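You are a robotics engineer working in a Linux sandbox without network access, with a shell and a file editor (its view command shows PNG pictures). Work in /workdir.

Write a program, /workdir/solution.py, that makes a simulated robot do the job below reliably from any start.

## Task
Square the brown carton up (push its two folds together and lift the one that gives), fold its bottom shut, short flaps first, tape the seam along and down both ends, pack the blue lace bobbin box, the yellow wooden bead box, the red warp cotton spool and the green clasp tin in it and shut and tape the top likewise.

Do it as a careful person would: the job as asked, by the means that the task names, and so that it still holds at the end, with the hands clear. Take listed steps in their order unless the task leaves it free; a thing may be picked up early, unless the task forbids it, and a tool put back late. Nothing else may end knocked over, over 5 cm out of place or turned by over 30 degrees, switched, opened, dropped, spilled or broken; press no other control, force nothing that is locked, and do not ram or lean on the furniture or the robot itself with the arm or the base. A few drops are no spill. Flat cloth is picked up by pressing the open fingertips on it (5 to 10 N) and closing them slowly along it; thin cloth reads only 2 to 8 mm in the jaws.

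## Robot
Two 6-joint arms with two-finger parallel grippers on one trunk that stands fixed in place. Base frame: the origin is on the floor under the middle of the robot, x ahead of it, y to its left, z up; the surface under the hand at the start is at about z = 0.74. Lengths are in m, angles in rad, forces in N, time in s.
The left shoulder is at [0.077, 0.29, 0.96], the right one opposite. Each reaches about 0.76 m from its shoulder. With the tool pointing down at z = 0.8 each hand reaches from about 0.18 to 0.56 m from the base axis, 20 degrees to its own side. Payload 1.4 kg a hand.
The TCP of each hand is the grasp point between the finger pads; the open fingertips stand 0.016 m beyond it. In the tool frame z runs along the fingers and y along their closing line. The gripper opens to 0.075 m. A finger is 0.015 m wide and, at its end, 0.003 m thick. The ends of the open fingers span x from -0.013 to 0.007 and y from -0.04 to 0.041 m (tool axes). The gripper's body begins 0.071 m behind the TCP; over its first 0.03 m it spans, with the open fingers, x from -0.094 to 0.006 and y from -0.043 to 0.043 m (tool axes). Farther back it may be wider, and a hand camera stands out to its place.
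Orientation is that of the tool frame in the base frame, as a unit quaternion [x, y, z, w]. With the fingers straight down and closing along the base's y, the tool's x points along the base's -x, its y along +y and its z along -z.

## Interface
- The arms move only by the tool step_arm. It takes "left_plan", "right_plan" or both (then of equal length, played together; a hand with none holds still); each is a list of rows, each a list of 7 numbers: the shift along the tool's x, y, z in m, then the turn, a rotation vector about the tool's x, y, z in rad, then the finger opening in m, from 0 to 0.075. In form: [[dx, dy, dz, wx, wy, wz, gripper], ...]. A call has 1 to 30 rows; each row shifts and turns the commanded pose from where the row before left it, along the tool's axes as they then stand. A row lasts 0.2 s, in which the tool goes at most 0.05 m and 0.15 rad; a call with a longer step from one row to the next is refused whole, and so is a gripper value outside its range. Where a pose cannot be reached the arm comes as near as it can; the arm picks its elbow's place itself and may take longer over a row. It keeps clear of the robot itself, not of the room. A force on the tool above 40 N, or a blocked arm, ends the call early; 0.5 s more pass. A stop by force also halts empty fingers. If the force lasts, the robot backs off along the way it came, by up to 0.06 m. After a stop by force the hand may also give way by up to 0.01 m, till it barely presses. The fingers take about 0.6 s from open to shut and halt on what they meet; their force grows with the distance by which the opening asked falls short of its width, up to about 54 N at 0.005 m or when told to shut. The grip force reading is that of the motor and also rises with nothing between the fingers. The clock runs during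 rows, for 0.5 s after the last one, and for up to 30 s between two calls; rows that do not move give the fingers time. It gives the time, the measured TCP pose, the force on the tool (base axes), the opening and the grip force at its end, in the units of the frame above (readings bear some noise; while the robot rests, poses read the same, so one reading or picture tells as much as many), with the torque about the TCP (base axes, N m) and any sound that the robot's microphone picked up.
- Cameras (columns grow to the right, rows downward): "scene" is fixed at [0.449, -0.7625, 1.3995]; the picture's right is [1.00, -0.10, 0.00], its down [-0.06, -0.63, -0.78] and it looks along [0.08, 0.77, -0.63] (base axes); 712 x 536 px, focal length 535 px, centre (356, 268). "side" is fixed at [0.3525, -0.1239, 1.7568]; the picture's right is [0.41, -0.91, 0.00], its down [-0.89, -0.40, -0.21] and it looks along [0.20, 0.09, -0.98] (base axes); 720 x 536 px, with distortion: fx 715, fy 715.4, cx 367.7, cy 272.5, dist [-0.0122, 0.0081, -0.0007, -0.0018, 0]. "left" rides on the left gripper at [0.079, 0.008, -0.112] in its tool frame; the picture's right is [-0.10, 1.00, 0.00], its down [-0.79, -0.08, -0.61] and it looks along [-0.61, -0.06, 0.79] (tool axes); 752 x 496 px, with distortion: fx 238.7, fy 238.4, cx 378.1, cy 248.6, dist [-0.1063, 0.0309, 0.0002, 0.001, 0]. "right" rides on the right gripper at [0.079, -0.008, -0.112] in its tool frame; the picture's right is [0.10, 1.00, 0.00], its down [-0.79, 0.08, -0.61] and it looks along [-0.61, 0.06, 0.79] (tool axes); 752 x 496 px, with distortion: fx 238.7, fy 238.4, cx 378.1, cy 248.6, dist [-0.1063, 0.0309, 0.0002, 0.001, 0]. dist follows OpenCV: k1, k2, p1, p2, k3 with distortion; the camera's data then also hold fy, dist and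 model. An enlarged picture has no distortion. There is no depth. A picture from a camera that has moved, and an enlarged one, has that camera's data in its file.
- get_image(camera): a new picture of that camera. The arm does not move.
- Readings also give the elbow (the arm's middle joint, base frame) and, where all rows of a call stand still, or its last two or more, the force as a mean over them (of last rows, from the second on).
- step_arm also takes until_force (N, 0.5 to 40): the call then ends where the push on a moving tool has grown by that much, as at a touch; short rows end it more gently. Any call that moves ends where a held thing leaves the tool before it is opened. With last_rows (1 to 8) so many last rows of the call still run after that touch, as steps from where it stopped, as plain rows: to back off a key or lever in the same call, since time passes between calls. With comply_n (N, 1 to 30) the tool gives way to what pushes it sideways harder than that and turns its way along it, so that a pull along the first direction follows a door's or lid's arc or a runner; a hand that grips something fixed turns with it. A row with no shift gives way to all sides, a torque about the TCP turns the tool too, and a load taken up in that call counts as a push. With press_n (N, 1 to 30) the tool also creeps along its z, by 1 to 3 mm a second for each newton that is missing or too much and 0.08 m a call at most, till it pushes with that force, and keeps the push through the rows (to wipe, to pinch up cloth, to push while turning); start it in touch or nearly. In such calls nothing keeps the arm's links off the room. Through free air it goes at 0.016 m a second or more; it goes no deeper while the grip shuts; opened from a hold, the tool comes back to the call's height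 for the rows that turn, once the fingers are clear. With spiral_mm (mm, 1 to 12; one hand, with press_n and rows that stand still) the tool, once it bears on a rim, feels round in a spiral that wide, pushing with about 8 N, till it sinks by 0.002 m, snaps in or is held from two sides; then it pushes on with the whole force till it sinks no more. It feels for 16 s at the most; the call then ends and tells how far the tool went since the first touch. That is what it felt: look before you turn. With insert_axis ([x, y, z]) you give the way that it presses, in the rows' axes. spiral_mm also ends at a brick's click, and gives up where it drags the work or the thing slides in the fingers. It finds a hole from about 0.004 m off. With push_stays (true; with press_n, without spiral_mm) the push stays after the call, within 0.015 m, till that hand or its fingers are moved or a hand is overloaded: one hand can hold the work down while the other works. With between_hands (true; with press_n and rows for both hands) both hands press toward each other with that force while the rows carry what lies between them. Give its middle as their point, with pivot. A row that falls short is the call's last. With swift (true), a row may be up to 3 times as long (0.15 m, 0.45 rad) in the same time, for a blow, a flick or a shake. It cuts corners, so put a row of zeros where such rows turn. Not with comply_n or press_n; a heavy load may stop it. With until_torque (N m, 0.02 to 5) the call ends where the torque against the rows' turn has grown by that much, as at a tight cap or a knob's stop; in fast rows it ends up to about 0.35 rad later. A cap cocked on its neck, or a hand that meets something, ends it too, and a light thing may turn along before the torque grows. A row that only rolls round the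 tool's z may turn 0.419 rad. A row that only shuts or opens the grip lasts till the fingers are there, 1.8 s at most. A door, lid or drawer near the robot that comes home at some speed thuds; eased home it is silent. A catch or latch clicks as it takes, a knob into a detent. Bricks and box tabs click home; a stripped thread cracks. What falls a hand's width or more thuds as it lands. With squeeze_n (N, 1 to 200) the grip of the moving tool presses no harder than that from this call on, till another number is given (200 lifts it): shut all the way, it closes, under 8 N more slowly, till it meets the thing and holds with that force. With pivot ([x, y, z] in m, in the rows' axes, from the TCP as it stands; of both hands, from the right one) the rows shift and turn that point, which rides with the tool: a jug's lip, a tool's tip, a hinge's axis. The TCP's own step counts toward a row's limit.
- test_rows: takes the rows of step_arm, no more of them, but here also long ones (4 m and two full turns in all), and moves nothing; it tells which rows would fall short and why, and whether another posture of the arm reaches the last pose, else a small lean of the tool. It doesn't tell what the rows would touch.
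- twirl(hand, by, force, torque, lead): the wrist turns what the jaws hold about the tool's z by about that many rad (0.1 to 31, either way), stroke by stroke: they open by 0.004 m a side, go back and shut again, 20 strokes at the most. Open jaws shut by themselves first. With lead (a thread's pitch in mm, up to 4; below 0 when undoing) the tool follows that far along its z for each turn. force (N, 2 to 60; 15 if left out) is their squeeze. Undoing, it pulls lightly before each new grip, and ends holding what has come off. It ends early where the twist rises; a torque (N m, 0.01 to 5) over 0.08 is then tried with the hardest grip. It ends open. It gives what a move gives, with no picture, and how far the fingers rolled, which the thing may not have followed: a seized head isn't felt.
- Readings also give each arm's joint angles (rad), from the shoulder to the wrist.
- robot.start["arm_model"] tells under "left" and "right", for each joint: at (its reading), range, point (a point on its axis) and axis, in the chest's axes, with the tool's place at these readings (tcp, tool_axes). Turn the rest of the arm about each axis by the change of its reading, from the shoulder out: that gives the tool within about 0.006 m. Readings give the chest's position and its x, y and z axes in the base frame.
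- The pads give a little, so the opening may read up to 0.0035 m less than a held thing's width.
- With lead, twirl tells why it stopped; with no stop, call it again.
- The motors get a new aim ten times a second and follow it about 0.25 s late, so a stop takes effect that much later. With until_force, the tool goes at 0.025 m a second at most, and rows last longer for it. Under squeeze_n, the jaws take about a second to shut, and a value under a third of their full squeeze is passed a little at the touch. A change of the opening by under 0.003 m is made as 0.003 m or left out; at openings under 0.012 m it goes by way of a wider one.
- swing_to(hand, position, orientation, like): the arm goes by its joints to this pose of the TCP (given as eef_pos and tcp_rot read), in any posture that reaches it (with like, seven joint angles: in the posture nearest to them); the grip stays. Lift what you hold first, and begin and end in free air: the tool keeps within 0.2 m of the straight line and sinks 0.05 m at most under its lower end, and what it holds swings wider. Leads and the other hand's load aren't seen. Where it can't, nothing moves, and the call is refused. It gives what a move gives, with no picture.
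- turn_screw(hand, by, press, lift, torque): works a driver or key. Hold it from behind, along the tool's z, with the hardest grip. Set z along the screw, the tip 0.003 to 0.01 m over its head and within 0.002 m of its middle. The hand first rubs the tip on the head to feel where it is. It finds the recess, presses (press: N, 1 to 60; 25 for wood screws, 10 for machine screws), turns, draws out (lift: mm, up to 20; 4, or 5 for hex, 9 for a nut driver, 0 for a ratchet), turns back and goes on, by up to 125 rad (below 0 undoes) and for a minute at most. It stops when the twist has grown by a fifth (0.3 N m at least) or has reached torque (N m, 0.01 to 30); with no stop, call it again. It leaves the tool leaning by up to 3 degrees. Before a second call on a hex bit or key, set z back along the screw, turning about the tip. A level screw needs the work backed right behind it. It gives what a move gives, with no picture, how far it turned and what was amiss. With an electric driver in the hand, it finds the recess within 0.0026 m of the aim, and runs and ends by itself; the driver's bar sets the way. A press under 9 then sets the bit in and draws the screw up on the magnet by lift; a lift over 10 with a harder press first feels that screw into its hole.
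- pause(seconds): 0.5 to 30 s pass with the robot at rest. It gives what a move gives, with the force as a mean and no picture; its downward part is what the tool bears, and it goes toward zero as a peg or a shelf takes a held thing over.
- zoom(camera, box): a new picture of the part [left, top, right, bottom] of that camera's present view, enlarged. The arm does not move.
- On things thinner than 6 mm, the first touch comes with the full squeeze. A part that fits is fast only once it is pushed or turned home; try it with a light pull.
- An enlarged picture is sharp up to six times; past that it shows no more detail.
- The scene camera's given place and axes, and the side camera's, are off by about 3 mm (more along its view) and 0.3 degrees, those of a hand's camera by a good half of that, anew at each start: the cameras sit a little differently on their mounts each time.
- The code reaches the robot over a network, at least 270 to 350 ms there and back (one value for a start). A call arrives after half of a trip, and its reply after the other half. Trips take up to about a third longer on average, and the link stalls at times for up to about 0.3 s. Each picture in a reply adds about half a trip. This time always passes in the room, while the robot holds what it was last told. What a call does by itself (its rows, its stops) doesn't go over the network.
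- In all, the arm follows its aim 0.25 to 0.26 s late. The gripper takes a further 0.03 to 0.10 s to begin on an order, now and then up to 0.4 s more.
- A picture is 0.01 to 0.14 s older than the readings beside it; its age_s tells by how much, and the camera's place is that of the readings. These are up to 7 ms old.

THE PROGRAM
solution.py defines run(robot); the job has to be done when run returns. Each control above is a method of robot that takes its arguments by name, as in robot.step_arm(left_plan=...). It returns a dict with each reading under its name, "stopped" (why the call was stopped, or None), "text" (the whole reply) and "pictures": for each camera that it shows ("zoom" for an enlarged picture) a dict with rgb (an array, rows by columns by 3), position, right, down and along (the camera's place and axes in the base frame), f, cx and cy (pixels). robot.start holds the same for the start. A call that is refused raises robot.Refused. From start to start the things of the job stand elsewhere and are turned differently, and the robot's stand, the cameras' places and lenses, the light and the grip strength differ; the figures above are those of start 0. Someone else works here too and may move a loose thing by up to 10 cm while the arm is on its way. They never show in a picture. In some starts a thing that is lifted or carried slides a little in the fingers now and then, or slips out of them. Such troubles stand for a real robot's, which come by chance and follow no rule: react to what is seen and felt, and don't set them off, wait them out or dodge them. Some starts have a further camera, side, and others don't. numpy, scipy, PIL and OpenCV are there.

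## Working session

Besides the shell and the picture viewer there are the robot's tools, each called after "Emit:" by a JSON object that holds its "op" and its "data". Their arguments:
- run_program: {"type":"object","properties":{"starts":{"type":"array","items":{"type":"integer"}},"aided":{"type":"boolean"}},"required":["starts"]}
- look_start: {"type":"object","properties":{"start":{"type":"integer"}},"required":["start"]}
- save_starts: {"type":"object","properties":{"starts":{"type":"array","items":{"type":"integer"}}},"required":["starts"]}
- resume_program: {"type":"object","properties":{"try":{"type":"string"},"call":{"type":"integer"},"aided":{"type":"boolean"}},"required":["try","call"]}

Start 0 reads:
time: 0.0
left_eef_pos: [0.3042, 0.1359, 1.0198]
left_tcp_rot: [0.003, 1.0, -0.004, -0.001]
left_ft_force: [0.4, -0.9, -0.8]
left_moment: [0.04, 0.03, -0.02]
left_opening: 0.0751
left_gripper_force: 0.0
left_joint angles: [0.513, 0.239, 0.0, 1.398, 1.501, 1.562, 0.508]
left_elbow: [0.132, 0.2588, 1.2159]
right_eef_pos: [0.3072, -0.128, 0.9969]
right_tcp_rot: [-0.002, 1.0, 0.001, -0.003]
right_ft_force: [0.0, 0.3, 0.6]
right_moment: [-0.01, 0.01, 0.0]
right_opening: 0.0751
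right_gripper_force: 0.0
right_joint angles: [0.532, 0.262, 0.0, 1.463, 1.421, 1.566, 0.527]
right_elbow: [0.1359, -0.2549, 1.2151]
chest position: [-0.0001, -0.0, 0.9601]
chest axes: [[1.0, -0.0004, 0.0], [0.0004, 1.0, 0.0], [0.0, 0.0, 1.0]]
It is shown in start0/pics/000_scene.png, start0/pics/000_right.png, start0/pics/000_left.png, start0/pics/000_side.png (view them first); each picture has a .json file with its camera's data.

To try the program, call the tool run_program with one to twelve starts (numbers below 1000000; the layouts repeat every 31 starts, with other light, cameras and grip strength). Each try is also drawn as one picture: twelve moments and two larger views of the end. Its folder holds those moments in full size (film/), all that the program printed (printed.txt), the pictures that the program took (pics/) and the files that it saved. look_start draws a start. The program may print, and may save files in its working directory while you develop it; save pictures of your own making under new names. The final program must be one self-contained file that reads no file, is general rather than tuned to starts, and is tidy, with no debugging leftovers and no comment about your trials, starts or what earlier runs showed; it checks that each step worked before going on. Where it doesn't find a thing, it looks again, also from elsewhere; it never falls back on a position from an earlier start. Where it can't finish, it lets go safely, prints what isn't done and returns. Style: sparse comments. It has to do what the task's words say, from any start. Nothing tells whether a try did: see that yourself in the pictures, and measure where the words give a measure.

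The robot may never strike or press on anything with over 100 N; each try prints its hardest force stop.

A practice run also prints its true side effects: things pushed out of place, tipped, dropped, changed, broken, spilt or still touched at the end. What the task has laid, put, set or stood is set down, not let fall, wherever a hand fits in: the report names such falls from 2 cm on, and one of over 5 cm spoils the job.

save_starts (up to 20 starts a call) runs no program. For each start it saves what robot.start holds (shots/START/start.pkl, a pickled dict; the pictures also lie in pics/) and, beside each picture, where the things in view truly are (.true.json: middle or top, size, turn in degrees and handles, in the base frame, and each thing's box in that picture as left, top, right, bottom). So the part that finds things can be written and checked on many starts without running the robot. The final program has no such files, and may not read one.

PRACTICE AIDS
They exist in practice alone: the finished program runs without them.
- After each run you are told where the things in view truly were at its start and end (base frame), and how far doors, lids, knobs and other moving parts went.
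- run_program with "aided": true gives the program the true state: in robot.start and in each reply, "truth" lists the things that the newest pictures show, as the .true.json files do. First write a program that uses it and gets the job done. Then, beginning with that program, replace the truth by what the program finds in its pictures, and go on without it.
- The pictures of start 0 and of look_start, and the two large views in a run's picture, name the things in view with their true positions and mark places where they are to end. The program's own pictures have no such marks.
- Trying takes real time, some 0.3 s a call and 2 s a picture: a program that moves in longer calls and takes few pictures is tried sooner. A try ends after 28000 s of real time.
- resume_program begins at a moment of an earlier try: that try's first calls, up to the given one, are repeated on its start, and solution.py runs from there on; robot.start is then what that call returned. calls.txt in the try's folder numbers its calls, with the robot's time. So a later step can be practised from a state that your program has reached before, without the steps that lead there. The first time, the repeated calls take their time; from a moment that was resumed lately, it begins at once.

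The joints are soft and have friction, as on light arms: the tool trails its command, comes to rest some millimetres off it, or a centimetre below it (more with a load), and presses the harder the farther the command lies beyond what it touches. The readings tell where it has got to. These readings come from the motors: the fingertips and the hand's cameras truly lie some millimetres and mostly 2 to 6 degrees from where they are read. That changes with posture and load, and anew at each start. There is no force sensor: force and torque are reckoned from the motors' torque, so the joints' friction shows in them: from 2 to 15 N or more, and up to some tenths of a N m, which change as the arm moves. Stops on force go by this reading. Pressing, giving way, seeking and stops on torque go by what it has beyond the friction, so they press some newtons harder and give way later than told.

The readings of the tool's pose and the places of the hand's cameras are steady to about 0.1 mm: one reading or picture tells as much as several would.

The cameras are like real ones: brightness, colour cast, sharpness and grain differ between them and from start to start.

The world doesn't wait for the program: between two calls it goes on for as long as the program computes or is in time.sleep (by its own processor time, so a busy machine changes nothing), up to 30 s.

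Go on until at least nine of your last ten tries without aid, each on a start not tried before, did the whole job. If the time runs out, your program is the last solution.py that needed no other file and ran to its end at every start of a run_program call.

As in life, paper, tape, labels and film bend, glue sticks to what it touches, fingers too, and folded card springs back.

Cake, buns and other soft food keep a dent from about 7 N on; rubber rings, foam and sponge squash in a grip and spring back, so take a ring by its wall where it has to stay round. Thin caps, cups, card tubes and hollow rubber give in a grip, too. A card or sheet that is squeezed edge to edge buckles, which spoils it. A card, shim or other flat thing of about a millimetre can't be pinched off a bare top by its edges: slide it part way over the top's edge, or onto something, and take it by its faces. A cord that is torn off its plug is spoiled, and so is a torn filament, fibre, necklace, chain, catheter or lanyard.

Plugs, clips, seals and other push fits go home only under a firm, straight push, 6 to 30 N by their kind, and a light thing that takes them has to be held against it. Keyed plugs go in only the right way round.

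```bash
cd /workdir; ls -laR . | head -50; cat start0/pics/*.json; nproc; free -g; python3 -V; pip list 2>/dev/null
```

```text
.:
total 16
drwxr-xr-x  4 agent agent 4096 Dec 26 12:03 .
drwxr-xr-x 22 root  root  4096 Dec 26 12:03 ..
drwxr-xr-x  2 agent agent 4096 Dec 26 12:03 pics
drwxr-xr-x  3 agent agent 4096 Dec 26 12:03 start0

./pics:
total 8
drwxr-xr-x 2 agent agent 4096 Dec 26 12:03 .
drwxr-xr-x 4 agent agent 4096 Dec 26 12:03 ..

./start0:
total 12
drwxr-xr-x 3 agent agent 4096 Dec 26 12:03 .
drwxr-xr-x 4 agent agent 4096 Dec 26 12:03 ..
drwxr-xr-x 2 agent agent 4096 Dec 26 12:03 pics

./start0/pics:
total 1952
drwxr-xr-x 2 agent agent   4096 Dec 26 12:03 .
drwxr-xr-x 3 agent agent   4096 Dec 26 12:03 ..
-rw-r--r-- 1 agent agent    277 Jan  1  1970 000_left.json
-rw-r--r-- 1 agent agent 404471 Jan  1  1970 000_left.png
-rw-r--r-- 1 agent agent    274 Jan  1  1970 000_right.json
-rw-r--r-- 1 agent agent 390473 Jan  1  1970 000_right.png
-rw-r--r-- 1 agent agent    198 Jan  1  1970 000_scene.json
-rw-r--r-- 1 agent agent 612064 Jan  1  1970 000_scene.png
-rw-r--r-- 1 agent agent    277 Jan  1  1970 000_side.json
-rw-r--r-- 1 agent agent 559129 Jan  1  1970 000_side.png
{"position": [0.2252, 0.1449, 1.1327], "right": [0.1026, 0.9947, -0.0097], "down": [0.7885, -0.0754, 0.6104], "along": [0.6064, -0.0703, -0.7921], "f": 238.7, "cx": 378.1, "cy": 248.6, "fy": 238.4, "dist": [-0.1063, 0.0309, 0.0002, 0.001, 0], "model": "radial", "age_s": 0.023}{"position": [0.2285, -0.1359, 1.1107], "right": [-0.1017, 0.9948, 0.0029], "down": [0.7915, 0.0792, 0.6061], "along": [0.6027, 0.064, -0.7954], "f": 238.7, "cx": 378.1, "cy": 248.6, "fy": 238.4, "dist": [-0.1063, 0.0309, 0.0002, 0.001, 0], "model": "radial", "age_s": 0.02}{"position": [0.449, -0.7625, 1.3995], "right": [0.9953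, -0.0968, 0.0], "down": [-0.0611, -0.6285, -0.7754], "along": [0.0751, 0.7718, -0.6314], "f": 535.2, "cx": 356.0, "cy": 268.0, "age_s": 0.084}{"position": [0.3525, -0.1239, 1.7568], "right": [0.407, -0.9134, 0.0], "down": [-0.8922, -0.3976, -0.2141], "along": [0.1956, 0.0871, -0.9768], "f": 715.0, "cx": 367.7, "cy": 272.5, "fy": 715.4, "dist": [-0.0122, 0.0081, -0.0007, -0.0018, 0], "model": "radial", "age_s": 0.07}2
               total        used        free      shared  buff/cache   available
Mem:               3           0           3           0           0           3
Swap:              0           0           0
Python 3.13.15
```

View /workdir/start0/pics/000_scene.png

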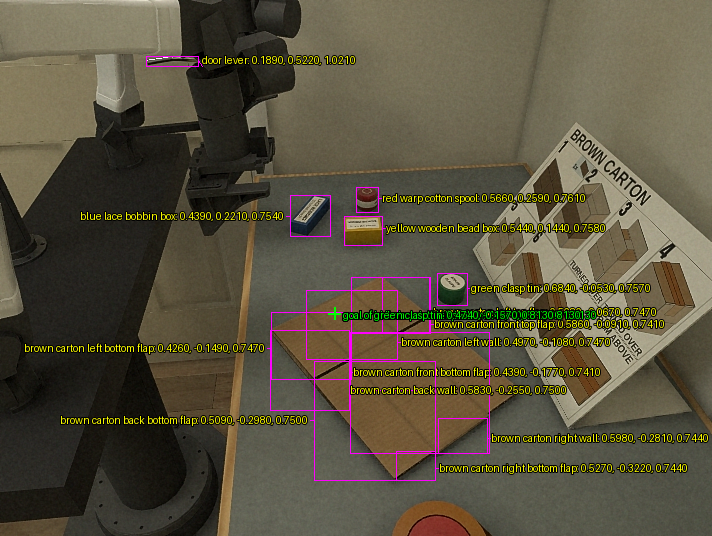

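View /workdir/start0/pics/000_side.png

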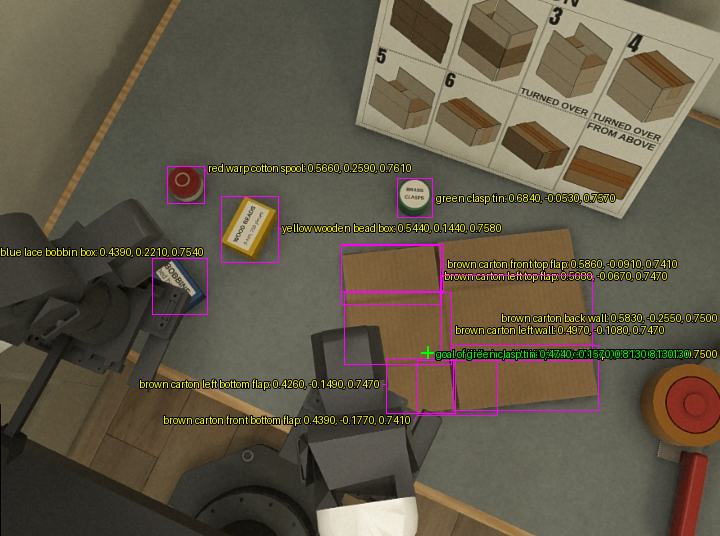

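View /workdir/start0/pics/000_left.png

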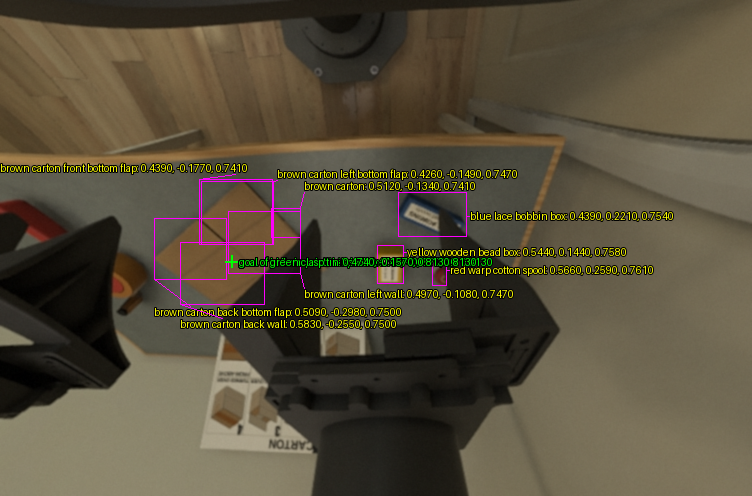

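View /workdir/start0/pics/000_right.png

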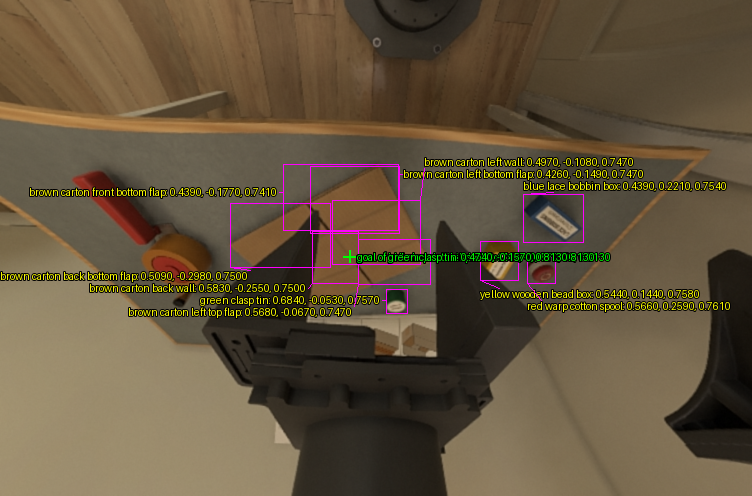

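Emit:
{"op": "save_starts", "data": {"starts": [0,1,2,3,4,5,6,7,8,9,10,11,12,13,14,15,16,17,18,19]}}

```text
shots/0: start.pkl, pics/000_scene.true.json, pics/000_right.true.json, pics/000_left.true.json, pics/000_side.true.json
shots/1: start.pkl, pics/000_scene.true.json, pics/000_right.true.json, pics/000_left.true.json, pics/000_side.true.json
shots/2: start.pkl, pics/000_scene.true.json, pics/000_right.true.json, pics/000_left.true.json, pics/000_side.true.json
shots/3: start.pkl, pics/000_scene.true.json, pics/000_right.true.json, pics/000_left.true.json, pics/000_side.true.json
shots/4: start.pkl, pics/000_scene.true.json, pics/000_right.true.json, pics/000_left.true.json, pics/000_side.true.json
shots/5: start.pkl, pics/000_scene.true.json, pics/000_right.true.json, pics/000_left.true.json, pics/000_side.true.json
shots/6: start.pkl, pics/000_scene.true.json, pics/000_right.true.json, pics/000_left.true.json, pics/000_side.true.json
shots/7: start.pkl, pics/000_scene.true.json, pics/000_right.true.json, pics/000_left.true.json, pics/000_side.true.json
shots/8: start.pkl, pics/000_scene.true.json, pics/000_right.true.json, pics/000_left.true.json, pics/000_side.true.json
shots/9: start.pkl, pics/000_scene.true.json, pics/000_right.true.json, pics/000_left.true.json, pics/000_side.true.json
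shots/10: start.pkl, pics/000_scene.true.json, pics/000_right.true.json, pics/000_left.true.json, pics/000_side.true.json
shots/11: start.pkl, pics/000_scene.true.json, pics/000_right.true.json, pics/000_left.true.json, pics/000_side.true.json
shots/12: start.pkl, pics/000_scene.true.json, pics/000_right.true.json, pics/000_left.true.json, pics/000_side.true.json
shots/13: start.pkl, pics/000_scene.true.json, pics/000_right.true.json, pics/000_left.true.json, pics/000_side.true.json
shots/14: start.pkl, pics/000_scene.true.json, pics/000_right.true.json, pics/000_left.true.json, pics/000_side.true.json
shots/15: start.pkl, pics/000_scene.true.json, pics/000_right.true.json, pics/000_left.true.json, pics/000_side.true.json
shots/16: start.pkl, pics/000_scene.true.json, pics/000_right.true.json, pics/000_left.true.json, pics/000_side.true.json
shots/17: start.pkl, pics/000_scene.true.json, pics/000_right.true.json, pics/000_left.true.json, pics/000_side.true.json
shots/18: start.pkl, pics/000_scene.true.json, pics/000_right.true.json, pics/000_left.true.json, pics/000_side.true.json
shots/19: start.pkl, pics/000_scene.true.json, pics/000_right.true.json, pics/000_left.true.json, pics/000_side.true.json
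```

Emit:
{"op": "look_start", "data": {"start": 1}}

```text
time: 0.0
left_eef_pos: [0.3155, 0.1129, 0.9527]
left_tcp_rot: [0.003, 1.0, -0.001, 0.003]
left_ft_force: [0.2, 0.9, 0.1]
left_moment: [0.02, 0.03, 0.03]
left_opening: 0.075
left_gripper_force: 0.0
left_joint angles: [0.56, 0.309, 0.0, 1.576, 1.251, 1.573, 0.555]
left_elbow: [0.1449, 0.2471, 1.212]
right_eef_pos: [0.2997, -0.147, 1.0002]
right_tcp_rot: [-0.002, 1.0, 0.003, 0.001]
right_ft_force: [0.2, -0.4, -0.1]
right_moment: [-0.02, -0.03, 0.01]
right_opening: 0.075
right_gripper_force: 0.0
right_joint angles: [0.492, 0.19, 0.0, 1.536, 1.41, 1.564, 0.489]
right_elbow: [0.1221, -0.2669, 1.2188]
chest position: [-0.0, 0.0, 0.9601]
chest axes: [[1.0, -0.0004, 0.0], [0.0004, 1.0, 0.0], [0.0, 0.0, 1.0]]
pictures: runs/002_start1/pics/000_scene.png, runs/002_start1/pics/000_right.png, runs/002_start1/pics/000_left.png, runs/002_start1/pics/000_side.png
```

```bash
cd /workdir; ls shots/0 shots/0/pics; python3 -c "
import json
for c in ['scene','side','left','right']:
    d=json.load(open(f'shots/0/pics/000_{c}.true.json'))
    print(c)
    for x in (d if isinstance(d,list) else d.items()): print('  ',x)
"; python3 -c "
import pickle
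d=pickle.load(open('shots/0/start.pkl','rb'))
for k,v in d.items():
    if k!='pictures': print(k,':',v)
print({k:{kk:(vv if kk!='rgb' else vv.shape) for kk,vv in v.items()} for k,v in d['pictures'].items()})
"; python3 -c "import numpy, scipy, cv2, PIL; print(numpy.__version__, scipy.__version__, cv2.__version__, PIL.__version__)"; python3 -c "import mujoco"; python3 -c "import matplotlib"; python3 -c "import torch";  python3 -c "import sklearn"; which gcc g++
```

```text
shots/0:
pics
start.pkl

shots/0/pics:
000_left.json
000_left.png
000_left.true.json
000_right.json
000_right.png
000_right.true.json
000_scene.json
000_scene.png
000_scene.true.json
000_side.json
000_side.png
000_side.true.json
scene
   ('time_s', 0.0)
   ('things', [{'name': 'brown carton', 'centre': [0.512, -0.134, 0.741], 'size': [0.2, 0.1, 0.003], 'yaw': -60.0, 'tilt': 0, 'foot_top_z': [0.74, 0.743]}, {'name': 'blue lace bobbin box', 'centre': [0.439, 0.221, 0.754], 'size': [0.115, 0.04, 0.028], 'yaw': -117.0, 'tilt': 0, 'foot_top_z': [0.74, 0.768], 'box': [290, 195, 330, 236]}, {'name': 'brown carton inside', 'top': [0.474, -0.157, 0.813], 'size': [0.188, 0.128], 'yaw': -60.0}, {'name': 'yellow wooden bead box', 'centre': [0.544, 0.144, 0.758], 'size': [0.075, 0.05, 0.036], 'yaw': -2.0, 'tilt': 0, 'foot_top_z': [0.74, 0.776], 'box': [344, 216, 382, 245]}, {'name': 'red warp cotton spool', 'centre': [0.566, 0.259, 0.761], 'size': [0.047, 0.047, 0.043], 'yaw': 95.0, 'tilt': 0, 'foot_top_z': [0.74, 0.783], 'box': [356, 187, 378, 212]}, {'name': 'green clasp tin', 'centre': [0.684, -0.053, 0.757], 'size': [0.049, 0.049, 0.035], 'yaw': -70.0, 'tilt': 0, 'foot_top_z': [0.74, 0.775], 'box': [437, 273, 467, 305]}, {'name': 'brown carton left bottom flap', 'centre': [0.426, -0.149, 0.747], 'handles': [[0.414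, -0.182, 0.748]], 'moves': 'turns', 'axis': [0.5, -0.86, 0.03], 'pivot': [0.457, -0.132, 0.747], 'now': 0.0, 'shut_open': [90.0, 0.0], 'box': [271, 312, 351, 379]}, {'name': 'brown carton front bottom flap', 'centre': [0.439, -0.177, 0.741], 'handles': [[0.399, -0.163, 0.741]], 'moves': 'turns', 'axis': [-0.5, 0.86, 0.0], 'pivot': [0.469, -0.159, 0.741], 'now': 0.0, 'shut_open': [90.0, 0.0], 'box': [270, 330, 349, 410]}, {'name': 'brown carton left wall', 'centre': [0.497, -0.108, 0.747], 'moves': 'turns', 'axis': [-0.86, -0.5, 0.0], 'pivot': [0.533, -0.169, 0.748], 'now': 2.0, 'shut_open': [90.0, 0.0], 'box': [306, 290, 397, 359]}, {'name': 'brown carton left top flap', 'centre': [0.568, -0.067, 0.747], 'handles': [[0.592, -0.053, 0.747]], 'moves': 'turns', 'axis': [-0.5, 0.86, -0.03], 'pivot': [0.537, -0.085, 0.747], 'now': 0.0, 'shut_open': [90.0, 0.0], 'box': [351, 277, 429, 333]}, {'name': 'brown carton back bottom flap', 'centre': [0.509, -0.298, 0.75], 'handles': [[0.502, -0.34, 0.75]], 'moves': 'turns', 'axis': [0.5, -0.86, 0.0], 'pivot': [0.54, -0.28, 0.75], 'now': 0.0, 'shut_open': [90.0, 0.0], 'box': [314, 361, 435, 480]}, {'name': 'brown carton front top flap', 'centre': [0.586, -0.091, 0.741], 'handles': [[0.61, -0.077, 0.741]], 'moves': 'turns', 'axis': [0.5, -0.86, 0.0], 'pivot': [0.556, -0.109, 0.741], 'now': 0.0, 'shut_open': [90.0, 0.0], 'box': [382, 277, 430, 333]}, {'name': 'brown carton right bottom flap', 'centre': [0.527, -0.322, 0.744], 'handles': [[0.493, -0.317, 0.743]], 'moves': 'turns', 'axis': [-0.5, 0.86, -0.03], 'pivot': [0.558, -0.304, 0.744], 'now': -0.0, 'shut_open': [90.0, 0.0], 'box': [396, 451, 435, 480]}, {'name': 'brown carton back wall', 'centre': [0.583, -0.255, 0.75], 'moves': 'turns', 'axis': [-0.86, -0.5, 0.0], 'pivot': [0.633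, -0.341, 0.748], 'now': 178.0, 'shut_open': [90.0, 0.0], 'box': [350, 332, 489, 453]}, {'name': 'door lever', 'centre': [0.189, 0.522, 1.021], 'handles': [[0.158, 0.444, 1.022]], 'moves': 'turns', 'axis': [0.0, -1.0, 0.0], 'pivot': [0.228, 0.502, 1.02], 'now': -0.0, 'shut_open': [0.0, 40.0], 'box': [146, 56, 198, 66]}, {'name': 'brown carton right wall', 'centre': [0.598, -0.281, 0.744], 'moves': 'turns', 'axis': [-0.86, -0.5, 0.0], 'pivot': [0.563, -0.22, 0.743], 'now': 2.0, 'shut_open': [90.0, 0.0], 'box': [438, 418, 487, 453]}])
side
   ('time_s', 0.0)
   ('things', [{'name': 'brown carton', 'centre': [0.512, -0.134, 0.741], 'size': [0.2, 0.1, 0.003], 'yaw': -60.0, 'tilt': 0, 'foot_top_z': [0.74, 0.743]}, {'name': 'blue lace bobbin box', 'centre': [0.439, 0.221, 0.754], 'size': [0.115, 0.04, 0.028], 'yaw': -117.0, 'tilt': 0, 'foot_top_z': [0.74, 0.768], 'box': [152, 258, 207, 314]}, {'name': 'brown carton inside', 'top': [0.474, -0.157, 0.813], 'size': [0.188, 0.128], 'yaw': -60.0}, {'name': 'yellow wooden bead box', 'centre': [0.544, 0.144, 0.758], 'size': [0.075, 0.05, 0.036], 'yaw': -2.0, 'tilt': 0, 'foot_top_z': [0.74, 0.776], 'box': [221, 196, 278, 262]}, {'name': 'red warp cotton spool', 'centre': [0.566, 0.259, 0.761], 'size': [0.047, 0.047, 0.043], 'yaw': 95.0, 'tilt': 0, 'foot_top_z': [0.74, 0.783], 'box': [167, 166, 204, 203]}, {'name': 'green clasp tin', 'centre': [0.684, -0.053, 0.757], 'size': [0.049, 0.049, 0.035], 'yaw': -70.0, 'tilt': 0, 'foot_top_z': [0.74, 0.775], 'box': [397, 178, 432, 217]}, {'name': 'brown carton left bottom flap', 'centre': [0.426, -0.149, 0.747], 'handles': [[0.414, -0.182, 0.748]], 'moves': 'turns', 'axis': [0.5, -0.86, 0.03], 'pivot': [0.457, -0.132, 0.747], 'now': 0.0, 'shut_open': [90.0, 0.0], 'box': [386, 358, 455, 413]},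 {'name': 'brown carton front bottom flap', 'centre': [0.439, -0.177, 0.741], 'handles': [[0.399, -0.163, 0.741]], 'moves': 'turns', 'axis': [-0.5, 0.86, 0.0], 'pivot': [0.469, -0.159, 0.741], 'now': 0.0, 'shut_open': [90.0, 0.0], 'box': [417, 360, 497, 415]}, {'name': 'brown carton left wall', 'centre': [0.497, -0.108, 0.747], 'moves': 'turns', 'axis': [-0.86, -0.5, 0.0], 'pivot': [0.533, -0.169, 0.748], 'now': 2.0, 'shut_open': [90.0, 0.0], 'box': [344, 292, 451, 364]}, {'name': 'brown carton left top flap', 'centre': [0.568, -0.067, 0.747], 'handles': [[0.592, -0.053, 0.747]], 'moves': 'turns', 'axis': [-0.5, 0.86, -0.03], 'pivot': [0.537, -0.085, 0.747], 'now': 0.0, 'shut_open': [90.0, 0.0], 'box': [341, 245, 440, 304]}, {'name': 'brown carton back bottom flap', 'centre': [0.509, -0.298, 0.75], 'handles': [[0.502, -0.34, 0.75]], 'moves': 'turns', 'axis': [0.5, -0.86, 0.0], 'pivot': [0.54, -0.28, 0.75], 'now': 0.0, 'shut_open': [90.0, 0.0], 'box': [453, 345, 598, 410]}, {'name': 'brown carton front top flap', 'centre': [0.586, -0.091, 0.741], 'handles': [[0.61, -0.077, 0.741]], 'moves': 'turns', 'axis': [0.5, -0.86, 0.0], 'pivot': [0.556, -0.109, 0.741], 'now': 0.0, 'shut_open': [90.0, 0.0], 'box': [341, 244, 443, 291]}, {'name': 'brown carton right bottom flap', 'centre': [0.527, -0.322, 0.744], 'handles': [[0.493, -0.317, 0.743]], 'moves': 'turns', 'axis': [-0.5, 0.86, -0.03], 'pivot': [0.558, -0.304, 0.744], 'now': -0.0, 'shut_open': [90.0, 0.0]}, {'name': 'brown carton back wall', 'centre': [0.583, -0.255, 0.75], 'moves': 'turns', 'axis': [-0.86, -0.5, 0.0], 'pivot': [0.633, -0.341, 0.748], 'now': 178.0, 'shut_open': [90.0, 0.0], 'box': [441, 275, 592, 360]}, {'name': 'door lever', 'centre': [0.189, 0.522, 1.021], 'handles': [[0.158, 0.444, 1.022]], 'moves': 'turns',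 'axis': [0.0, -1.0, 0.0], 'pivot': [0.228, 0.502, 1.02], 'now': -0.0, 'shut_open': [0.0, 40.0]}, {'name': 'brown carton right wall', 'centre': [0.598, -0.281, 0.744], 'moves': 'turns', 'axis': [-0.86, -0.5, 0.0], 'pivot': [0.563, -0.22, 0.743], 'now': 2.0, 'shut_open': [90.0, 0.0]}])
left
   ('time_s', 0.0)
   ('things', [{'name': 'brown carton', 'centre': [0.512, -0.134, 0.741], 'size': [0.2, 0.1, 0.003], 'yaw': -60.0, 'tilt': 0, 'foot_top_z': [0.74, 0.743], 'box': [271, 208, 300, 237]}, {'name': 'blue lace bobbin box', 'centre': [0.439, 0.221, 0.754], 'size': [0.115, 0.04, 0.028], 'yaw': -117.0, 'tilt': 0, 'foot_top_z': [0.74, 0.768], 'box': [398, 192, 466, 236]}, {'name': 'brown carton inside', 'top': [0.474, -0.157, 0.813], 'size': [0.188, 0.128], 'yaw': -60.0}, {'name': 'yellow wooden bead box', 'centre': [0.544, 0.144, 0.758], 'size': [0.075, 0.05, 0.036], 'yaw': -2.0, 'tilt': 0, 'foot_top_z': [0.74, 0.776], 'box': [377, 245, 403, 283]}, {'name': 'red warp cotton spool', 'centre': [0.566, 0.259, 0.761], 'size': [0.047, 0.047, 0.043], 'yaw': 95.0, 'tilt': 0, 'foot_top_z': [0.74, 0.783], 'box': [432, 259, 446, 285]}, {'name': 'green clasp tin', 'centre': [0.684, -0.053, 0.757], 'size': [0.049, 0.049, 0.035], 'yaw': -70.0, 'tilt': 0, 'foot_top_z': [0.74, 0.775]}, {'name': 'brown carton left bottom flap', 'centre': [0.426, -0.149, 0.747], 'handles': [[0.414, -0.182, 0.748]], 'moves': 'turns', 'axis': [0.5, -0.86, 0.03], 'pivot': [0.457, -0.132, 0.747], 'now': 0.0, 'shut_open': [90.0, 0.0], 'box': [201, 181, 273, 244]}, {'name': 'brown carton front bottom flap', 'centre': [0.439, -0.177, 0.741], 'handles': [[0.399, -0.163, 0.741]], 'moves': 'turns', 'axis': [-0.5, 0.86, 0.0], 'pivot': [0.469, -0.159, 0.741], 'now': 0.0, 'shut_open': [90.0, 0.0], 'box': [199, 179, 272,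 244]}, {'name': 'brown carton left wall', 'centre': [0.497, -0.108, 0.747], 'moves': 'turns', 'axis': [-0.86, -0.5, 0.0], 'pivot': [0.533, -0.169, 0.748], 'now': 2.0, 'shut_open': [90.0, 0.0], 'box': [228, 211, 300, 273]}, {'name': 'brown carton left top flap', 'centre': [0.568, -0.067, 0.747], 'handles': [[0.592, -0.053, 0.747]], 'moves': 'turns', 'axis': [-0.5, 0.86, -0.03], 'pivot': [0.537, -0.085, 0.747], 'now': 0.0, 'shut_open': [90.0, 0.0]}, {'name': 'brown carton back bottom flap', 'centre': [0.509, -0.298, 0.75], 'handles': [[0.502, -0.34, 0.75]], 'moves': 'turns', 'axis': [0.5, -0.86, 0.0], 'pivot': [0.54, -0.28, 0.75], 'now': 0.0, 'shut_open': [90.0, 0.0], 'box': [154, 218, 226, 279]}, {'name': 'brown carton front top flap', 'centre': [0.586, -0.091, 0.741], 'handles': [[0.61, -0.077, 0.741]], 'moves': 'turns', 'axis': [0.5, -0.86, 0.0], 'pivot': [0.556, -0.109, 0.741], 'now': 0.0, 'shut_open': [90.0, 0.0]}, {'name': 'brown carton right bottom flap', 'centre': [0.527, -0.322, 0.744], 'handles': [[0.493, -0.317, 0.743]], 'moves': 'turns', 'axis': [-0.5, 0.86, -0.03], 'pivot': [0.558, -0.304, 0.744], 'now': -0.0, 'shut_open': [90.0, 0.0]}, {'name': 'brown carton back wall', 'centre': [0.583, -0.255, 0.75], 'moves': 'turns', 'axis': [-0.86, -0.5, 0.0], 'pivot': [0.633, -0.341, 0.748], 'now': 178.0, 'shut_open': [90.0, 0.0], 'box': [180, 242, 264, 304]}, {'name': 'door lever', 'centre': [0.189, 0.522, 1.021], 'handles': [[0.158, 0.444, 1.022]], 'moves': 'turns', 'axis': [0.0, -1.0, 0.0], 'pivot': [0.228, 0.502, 1.02], 'now': -0.0, 'shut_open': [0.0, 40.0]}, {'name': 'brown carton right wall', 'centre': [0.598, -0.281, 0.744], 'moves': 'turns', 'axis': [-0.86, -0.5, 0.0], 'pivot': [0.563, -0.22, 0.743], 'now': 2.0, 'shut_open': [90.0, 0.0]}])
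right
   ('time_s', 0.0)
   ('things', [{'name': 'brown carton', 'centre': [0.512, -0.134, 0.741], 'size': [0.2, 0.1, 0.003], 'yaw': -60.0, 'tilt': 0, 'foot_top_z': [0.74, 0.743]}, {'name': 'blue lace bobbin box', 'centre': [0.439, 0.221, 0.754], 'size': [0.115, 0.04, 0.028], 'yaw': -117.0, 'tilt': 0, 'foot_top_z': [0.74, 0.768], 'box': [523, 194, 583, 242]}, {'name': 'brown carton inside', 'top': [0.474, -0.157, 0.813], 'size': [0.188, 0.128], 'yaw': -60.0}, {'name': 'yellow wooden bead box', 'centre': [0.544, 0.144, 0.758], 'size': [0.075, 0.05, 0.036], 'yaw': -2.0, 'tilt': 0, 'foot_top_z': [0.74, 0.776], 'box': [480, 241, 518, 280]}, {'name': 'red warp cotton spool', 'centre': [0.566, 0.259, 0.761], 'size': [0.047, 0.047, 0.043], 'yaw': 95.0, 'tilt': 0, 'foot_top_z': [0.74, 0.783], 'box': [527, 257, 555, 283]}, {'name': 'green clasp tin', 'centre': [0.684, -0.053, 0.757], 'size': [0.049, 0.049, 0.035], 'yaw': -70.0, 'tilt': 0, 'foot_top_z': [0.74, 0.775], 'box': [386, 289, 407, 313]}, {'name': 'brown carton left bottom flap', 'centre': [0.426, -0.149, 0.747], 'handles': [[0.414, -0.182, 0.748]], 'moves': 'turns', 'axis': [0.5, -0.86, 0.03], 'pivot': [0.457, -0.132, 0.747], 'now': 0.0, 'shut_open': [90.0, 0.0], 'box': [310, 166, 399, 233]}, {'name': 'brown carton front bottom flap', 'centre': [0.439, -0.177, 0.741], 'handles': [[0.399, -0.163, 0.741]], 'moves': 'turns', 'axis': [-0.5, 0.86, 0.0], 'pivot': [0.469, -0.159, 0.741], 'now': 0.0, 'shut_open': [90.0, 0.0], 'box': [283, 164, 398, 230]}, {'name': 'brown carton left wall', 'centre': [0.497, -0.108, 0.747], 'moves': 'turns', 'axis': [-0.86, -0.5, 0.0], 'pivot': [0.533, -0.169, 0.748], 'now': 2.0, 'shut_open': [90.0, 0.0], 'box': [332, 200, 420, 264]}, {'name': 'brown carton left top flap', 'centre': [0.568, -0.067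, 0.747], 'handles': [[0.592, -0.053, 0.747]], 'moves': 'turns', 'axis': [-0.5, 0.86, -0.03], 'pivot': [0.537, -0.085, 0.747], 'now': 0.0, 'shut_open': [90.0, 0.0], 'box': [358, 239, 430, 284]}, {'name': 'brown carton back bottom flap', 'centre': [0.509, -0.298, 0.75], 'handles': [[0.502, -0.34, 0.75]], 'moves': 'turns', 'axis': [0.5, -0.86, 0.0], 'pivot': [0.54, -0.28, 0.75], 'now': 0.0, 'shut_open': [90.0, 0.0], 'box': [230, 203, 330, 267]}, {'name': 'brown carton front top flap', 'centre': [0.586, -0.091, 0.741], 'handles': [[0.61, -0.077, 0.741]], 'moves': 'turns', 'axis': [0.5, -0.86, 0.0], 'pivot': [0.556, -0.109, 0.741], 'now': 0.0, 'shut_open': [90.0, 0.0]}, {'name': 'brown carton right bottom flap', 'centre': [0.527, -0.322, 0.744], 'handles': [[0.493, -0.317, 0.743]], 'moves': 'turns', 'axis': [-0.5, 0.86, -0.03], 'pivot': [0.558, -0.304, 0.744], 'now': -0.0, 'shut_open': [90.0, 0.0]}, {'name': 'brown carton back wall', 'centre': [0.583, -0.255, 0.75], 'moves': 'turns', 'axis': [-0.86, -0.5, 0.0], 'pivot': [0.633, -0.341, 0.748], 'now': 178.0, 'shut_open': [90.0, 0.0], 'box': [312, 231, 358, 283]}, {'name': 'door lever', 'centre': [0.189, 0.522, 1.021], 'handles': [[0.158, 0.444, 1.022]], 'moves': 'turns', 'axis': [0.0, -1.0, 0.0], 'pivot': [0.228, 0.502, 1.02], 'now': -0.0, 'shut_open': [0.0, 40.0]}, {'name': 'brown carton right wall', 'centre': [0.598, -0.281, 0.744], 'moves': 'turns', 'axis': [-0.86, -0.5, 0.0], 'pivot': [0.563, -0.22, 0.743], 'now': 2.0, 'shut_open': [90.0, 0.0]}])
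stopped : None
text : time: 0.0
left_eef_pos: [0.3042, 0.1359, 1.0198]
left_tcp_rot: [0.003, 1.0, -0.004, -0.001]
left_ft_force: [0.4, -0.9, -0.8]
left_moment: [0.04, 0.03, -0.02]
left_opening: 0.0751
left_gripper_force: 0.0
left_joint angles: [0.513, 0.239, 0.0, 1.398, 1.501, 1.562, 0.508]
left_elbow: [0.132, 0.2588, 1.2159]
right_eef_pos: [0.3072, -0.128, 0.9969]
right_tcp_rot: [-0.002, 1.0, 0.001, -0.003]
right_ft_force: [0.0, 0.3, 0.6]
right_moment: [-0.01, 0.01, 0.0]
right_opening: 0.0751
right_gripper_force: 0.0
right_joint angles: [0.532, 0.262, 0.0, 1.463, 1.421, 1.566, 0.527]
right_elbow: [0.1359, -0.2549, 1.2151]
chest position: [-0.0001, -0.0, 0.9601]
chest axes: [[1.0, -0.0004, 0.0], [0.0004, 1.0, 0.0], [0.0, 0.0, 1.0]]
time : 0.0
left_eef_pos : [0.3042, 0.1359, 1.0198]
left_tcp_rot : [0.003, 1.0, -0.004, -0.001]
left_ft_force : [0.4, -0.9, -0.8]
left_moment : [0.04, 0.03, -0.02]
left_opening : 0.0751
left_gripper_force : 0.0
left_joint angles : [0.513, 0.239, 0.0, 1.398, 1.501, 1.562, 0.508]
left_elbow : [0.132, 0.2588, 1.2159]
right_eef_pos : [0.3072, -0.128, 0.9969]
right_tcp_rot : [-0.002, 1.0, 0.001, -0.003]
right_ft_force : [0.0, 0.3, 0.6]
right_moment : [-0.01, 0.01, 0.0]
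right_opening : 0.0751
right_gripper_force : 0.0
right_joint angles : [0.532, 0.262, 0.0, 1.463, 1.421, 1.566, 0.527]
right_elbow : [0.1359, -0.2549, 1.2151]
chest position : [-0.0001, -0.0, 0.9601]
chest axes : [[1.0, -0.0004, 0.0], [0.0004, 1.0, 0.0], [0.0, 0.0, 1.0]]
arm_model : {'left': {'at': [0.51313, 0.23894, 0.0, 1.39871, 1.50133, 1.56207, 0.50824], 'range': [[-2.58309, 3.01942], [-1.53589, 2.05949], [0.0, 0.0], [0.03491, 3.05433], [-1.53589, 1.53589], [0.03491, 3.10669], [-2.05949, 2.05949]], 'point': [[0.06, 0.3, -0.0409], [0.0774, 0.2902, 0.0], [0.0774, 0.2902, 0.0], [0.1319, 0.2595, 0.2565], [0.3483, 0.1375, 0.3], [0.3829, 0.118, 0.2261], [0.3484, 0.1371, 0.1907]], 'axis': [[0.0, 0.0, -1.0], [0.4909, 0.8712, 0.0], [0.0, 0.0, 0.0], [0.4909, 0.8712, 0.0], [0.4909, 0.8712, 0.0], [0.8712, -0.4909, 0.0027], [0.002, 0.0089, 1.0]], 'slides': [False, False, False, False, False, False, False], 'tcp': [0.3042, 0.1362, 0.0598], 'tool_axes': [[-1.0, 0.005, 0.0019], [0.005, 0.9999, -0.0089], [-0.002, -0.0089, -1.0]]}, 'right': {'at': [0.53198, 0.26145, 0.0, 1.46311, 1.4214, 1.56539, 0.52726], 'range': [[-2.58309, 3.01942], [-1.53589, 2.05949], [0.0, 0.0], [0.03491, 3.05433], [-1.53589, 1.53589], [0.03491, 3.10669], [-2.05949, 2.05949]], 'point': [[0.06, -0.3, -0.0409], [0.0772, -0.2898, 0.0], [0.0772, -0.2898, 0.0], [0.136, -0.2552, 0.255], [0.3526, -0.1278, 0.2768], [0.3864, -0.1079, 0.2026], [0.3521, -0.1279, 0.1675]], 'axis': [[0.0, 0.0, 1.0], [-0.5072, 0.8618, 0.0], [0.0, 0.0, 0.0], [-0.5072, 0.8618, 0.0], [-0.5072, 0.8618, 0.0], [-0.8618, -0.5072, 0.0045], [-0.0066, 0.0023, -1.0]], 'slides': [False, False, False, False, False, False, False], 'tcp': [0.3073, -0.1278, 0.0368], 'tool_axes': [[-1.0, -0.0046, 0.0066], [-0.0046, 1.0, 0.0024], [-0.0066, 0.0023, -1.0]]}}
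{'scene': {'position': array([ 0.449 , -0.7625,  1.3995]), 'right': array([ 0.9953, -0.0968,  0.    ]), 'down': array([-0.0611, -0.6285, -0.7754]), 'along': array([ 0.0751,  0.7718, -0.6314]), 'f': 535.2, 'cx': 356.0, 'cy': 268.0, 'age_s': 0.084, 'rgb': (536, 712, 3)}, 'right': {'position': array([ 0.2285, -0.1359,  1.1107]), 'right': array([-0.1017,  0.9948,  0.0029]), 'down': array([0.7915, 0.0792, 0.6061]), 'along': array([ 0.6027,  0.064 , -0.7954]), 'f': 238.7, 'cx': 378.1, 'cy': 248.6, 'fy': 238.4, 'dist': array([-0.1063,  0.0309,  0.0002,  0.001 ,  0.    ]), 'model': 'radial', 'age_s': 0.02, 'rgb': (496, 752, 3)}, 'left': {'position': array([0.2252, 0.1449, 1.1327]), 'right': array([ 0.1026,  0.9947, -0.0097]), 'down': array([ 0.7885, -0.0754,  0.6104]), 'along': array([ 0.6064, -0.0703, -0.7921]), 'f': 238.7, 'cx': 378.1, 'cy': 248.6, 'fy': 238.4, 'dist': array([-0.1063,  0.0309,  0.0002,  0.001 ,  0.    ]), 'model': 'radial', 'age_s': 0.023, 'rgb': (496, 752, 3)}, 'side': {'position': array([ 0.3525, -0.1239,  1.7568]), 'right': array([ 0.407 , -0.9134,  0.    ]), 'down': array([-0.8922, -0.3976, -0.2141]), 'along': array([ 0.1956,  0.0871, -0.9768]), 'f': 715.0, 'cx': 367.7, 'cy': 272.5, 'fy': 715.4, 'dist': array([-0.0122,  0.0081, -0.0007, -0.0018,  0.    ]), 'model': 'radial', 'age_s': 0.07, 'rgb': (536, 720, 3)}}
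2.3.5 1.16.1 4.12.0 12.3.0Traceback (most recent call last):
  File "<string>", line 1, in <module>
    import matplotlib
ModuleNotFoundError: No module named 'matplotlib'
Traceback (most recent call last):
  File "<string>", line 1, in <module>
    import torch
ModuleNotFoundError: No module named 'torch'
Traceback (most recent call last):
  File "<string>", line 1, in <module>
    import sklearn
ModuleNotFoundError: No module named 'sklearn'
which: no gcc in (/usr/local/sbin:/usr/local/bin:/usr/sbin:/usr/bin:/sbin:/bin)
which: no g++ in (/usr/local/sbin:/usr/local/bin:/usr/sbin:/usr/bin:/sbin:/bin)
```

```bash
cd /workdir; python3 -c "import mujoco; print(mujoco.__version__)"; python3 - <<'E'
import json,pickle,numpy as np
for s in range(20):
    d=pickle.load(open(f'shots/{s}/start.pkl','rb'))
    th={}
    for c in d['pictures']:
        for t in json.load(open(f'shots/{s}/pics/000_{c}.true.json'))['things']:
            th[t['name']]=t
    c=th['brown carton']
    print(s,list(d['pictures']),np.round(d['pictures']['scene']['position'],2),'carton',c['centre'],c['size'],c['yaw'],th.get('brown carton inside',{}).get('size'))
    print('    ',[(n[:12],t['centre'][:2],t.get('yaw')) for n,t in th.items() if not n.startswith('brown')])
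E
```

```text
3.10.0
0 ['scene', 'right', 'left', 'side'] [ 0.45 -0.76  1.4 ] carton [0.512, -0.134, 0.741] [0.2, 0.1, 0.003] -60.0 [0.188, 0.128]
     [('blue lace bo', [0.439, 0.221], -117.0), ('yellow woode', [0.544, 0.144], -2.0), ('red warp cot', [0.566, 0.259], 95.0), ('green clasp ', [0.684, -0.053], -70.0), ('door lever', [0.189, 0.522], None)]Traceback (most recent call last):
  File "<stdin>", line 8, in <module>
KeyError: 'brown carton'
```

```bash
cd /workdir; python3 - <<'E'
from PIL import Image
import os
W=Image.new('RGB',(4*500,3*376))
for i in range(12):
    im=Image.open(f'shots/{i}/pics/000_scene.png').resize((500,376),Image.LANCZOS)
    W.paste(im,((i%4)*500,(i//4)*376))
W.save('/tmp/m.png')
E
```

```text
(no output)
```

View /tmp/m.png

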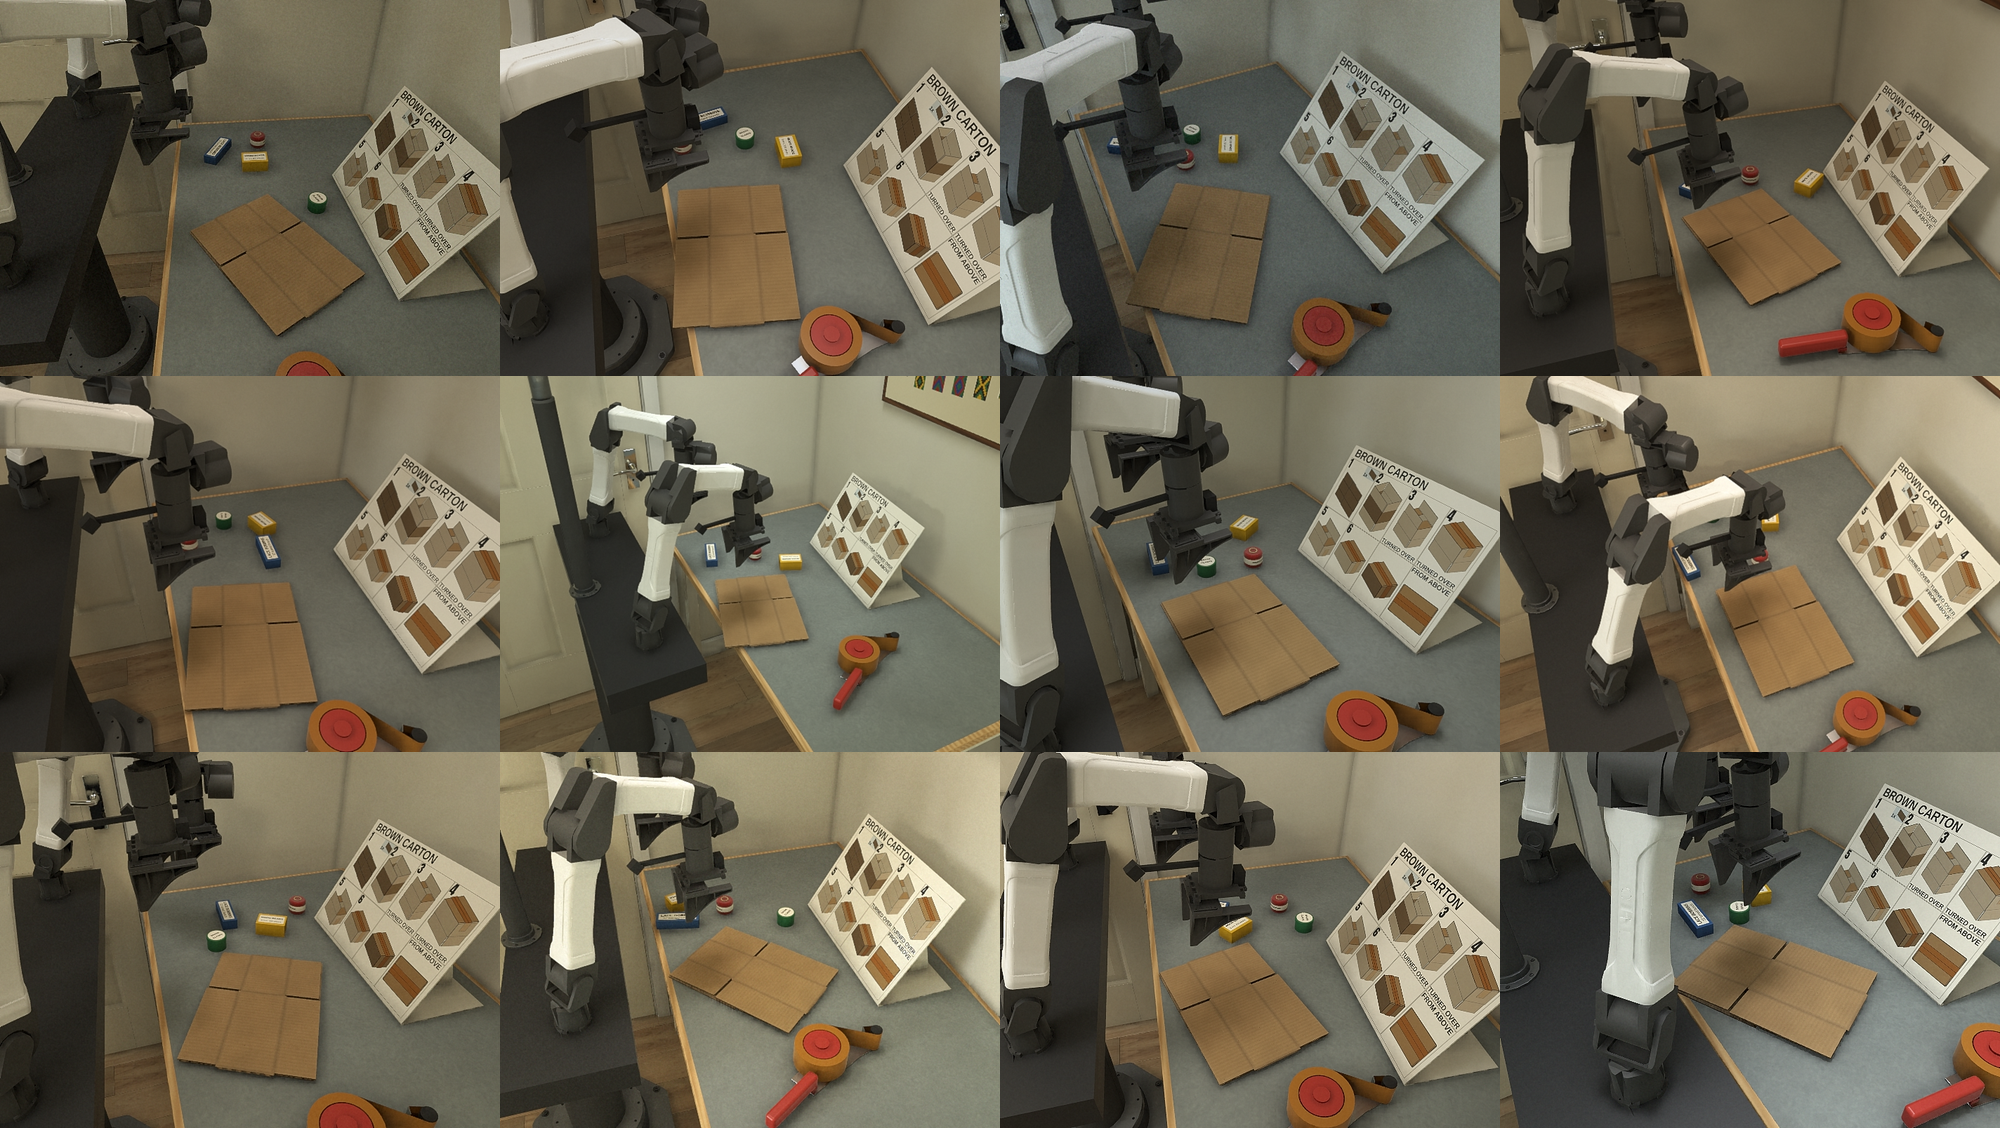

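Emit:
{"op": "save_starts", "data": {"starts": [20,21,22,23,24,25,26,27,28,29,30]}}

```text
shots/20: start.pkl, pics/000_scene.true.json, pics/000_right.true.json, pics/000_left.true.json, pics/000_side.true.json
shots/21: start.pkl, pics/000_scene.true.json, pics/000_right.true.json, pics/000_left.true.json, pics/000_side.true.json
shots/22: start.pkl, pics/000_scene.true.json, pics/000_right.true.json, pics/000_left.true.json, pics/000_side.true.json
shots/23: start.pkl, pics/000_scene.true.json, pics/000_right.true.json, pics/000_left.true.json, pics/000_side.true.json
shots/24: start.pkl, pics/000_scene.true.json, pics/000_right.true.json, pics/000_left.true.json, pics/000_side.true.json
shots/25: start.pkl, pics/000_scene.true.json, pics/000_right.true.json, pics/000_left.true.json, pics/000_side.true.json
shots/26: start.pkl, pics/000_scene.true.json, pics/000_right.true.json, pics/000_left.true.json, pics/000_side.true.json
shots/27: start.pkl, pics/000_scene.true.json, pics/000_right.true.json, pics/000_left.true.json, pics/000_side.true.json
shots/28: start.pkl, pics/000_scene.true.json, pics/000_right.true.json, pics/000_left.true.json, pics/000_side.true.json
shots/29: start.pkl, pics/000_scene.true.json, pics/000_right.true.json, pics/000_left.true.json, pics/000_side.true.json
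shots/30: start.pkl, pics/000_scene.true.json, pics/000_right.true.json, pics/000_left.true.json, pics/000_side.true.json
```

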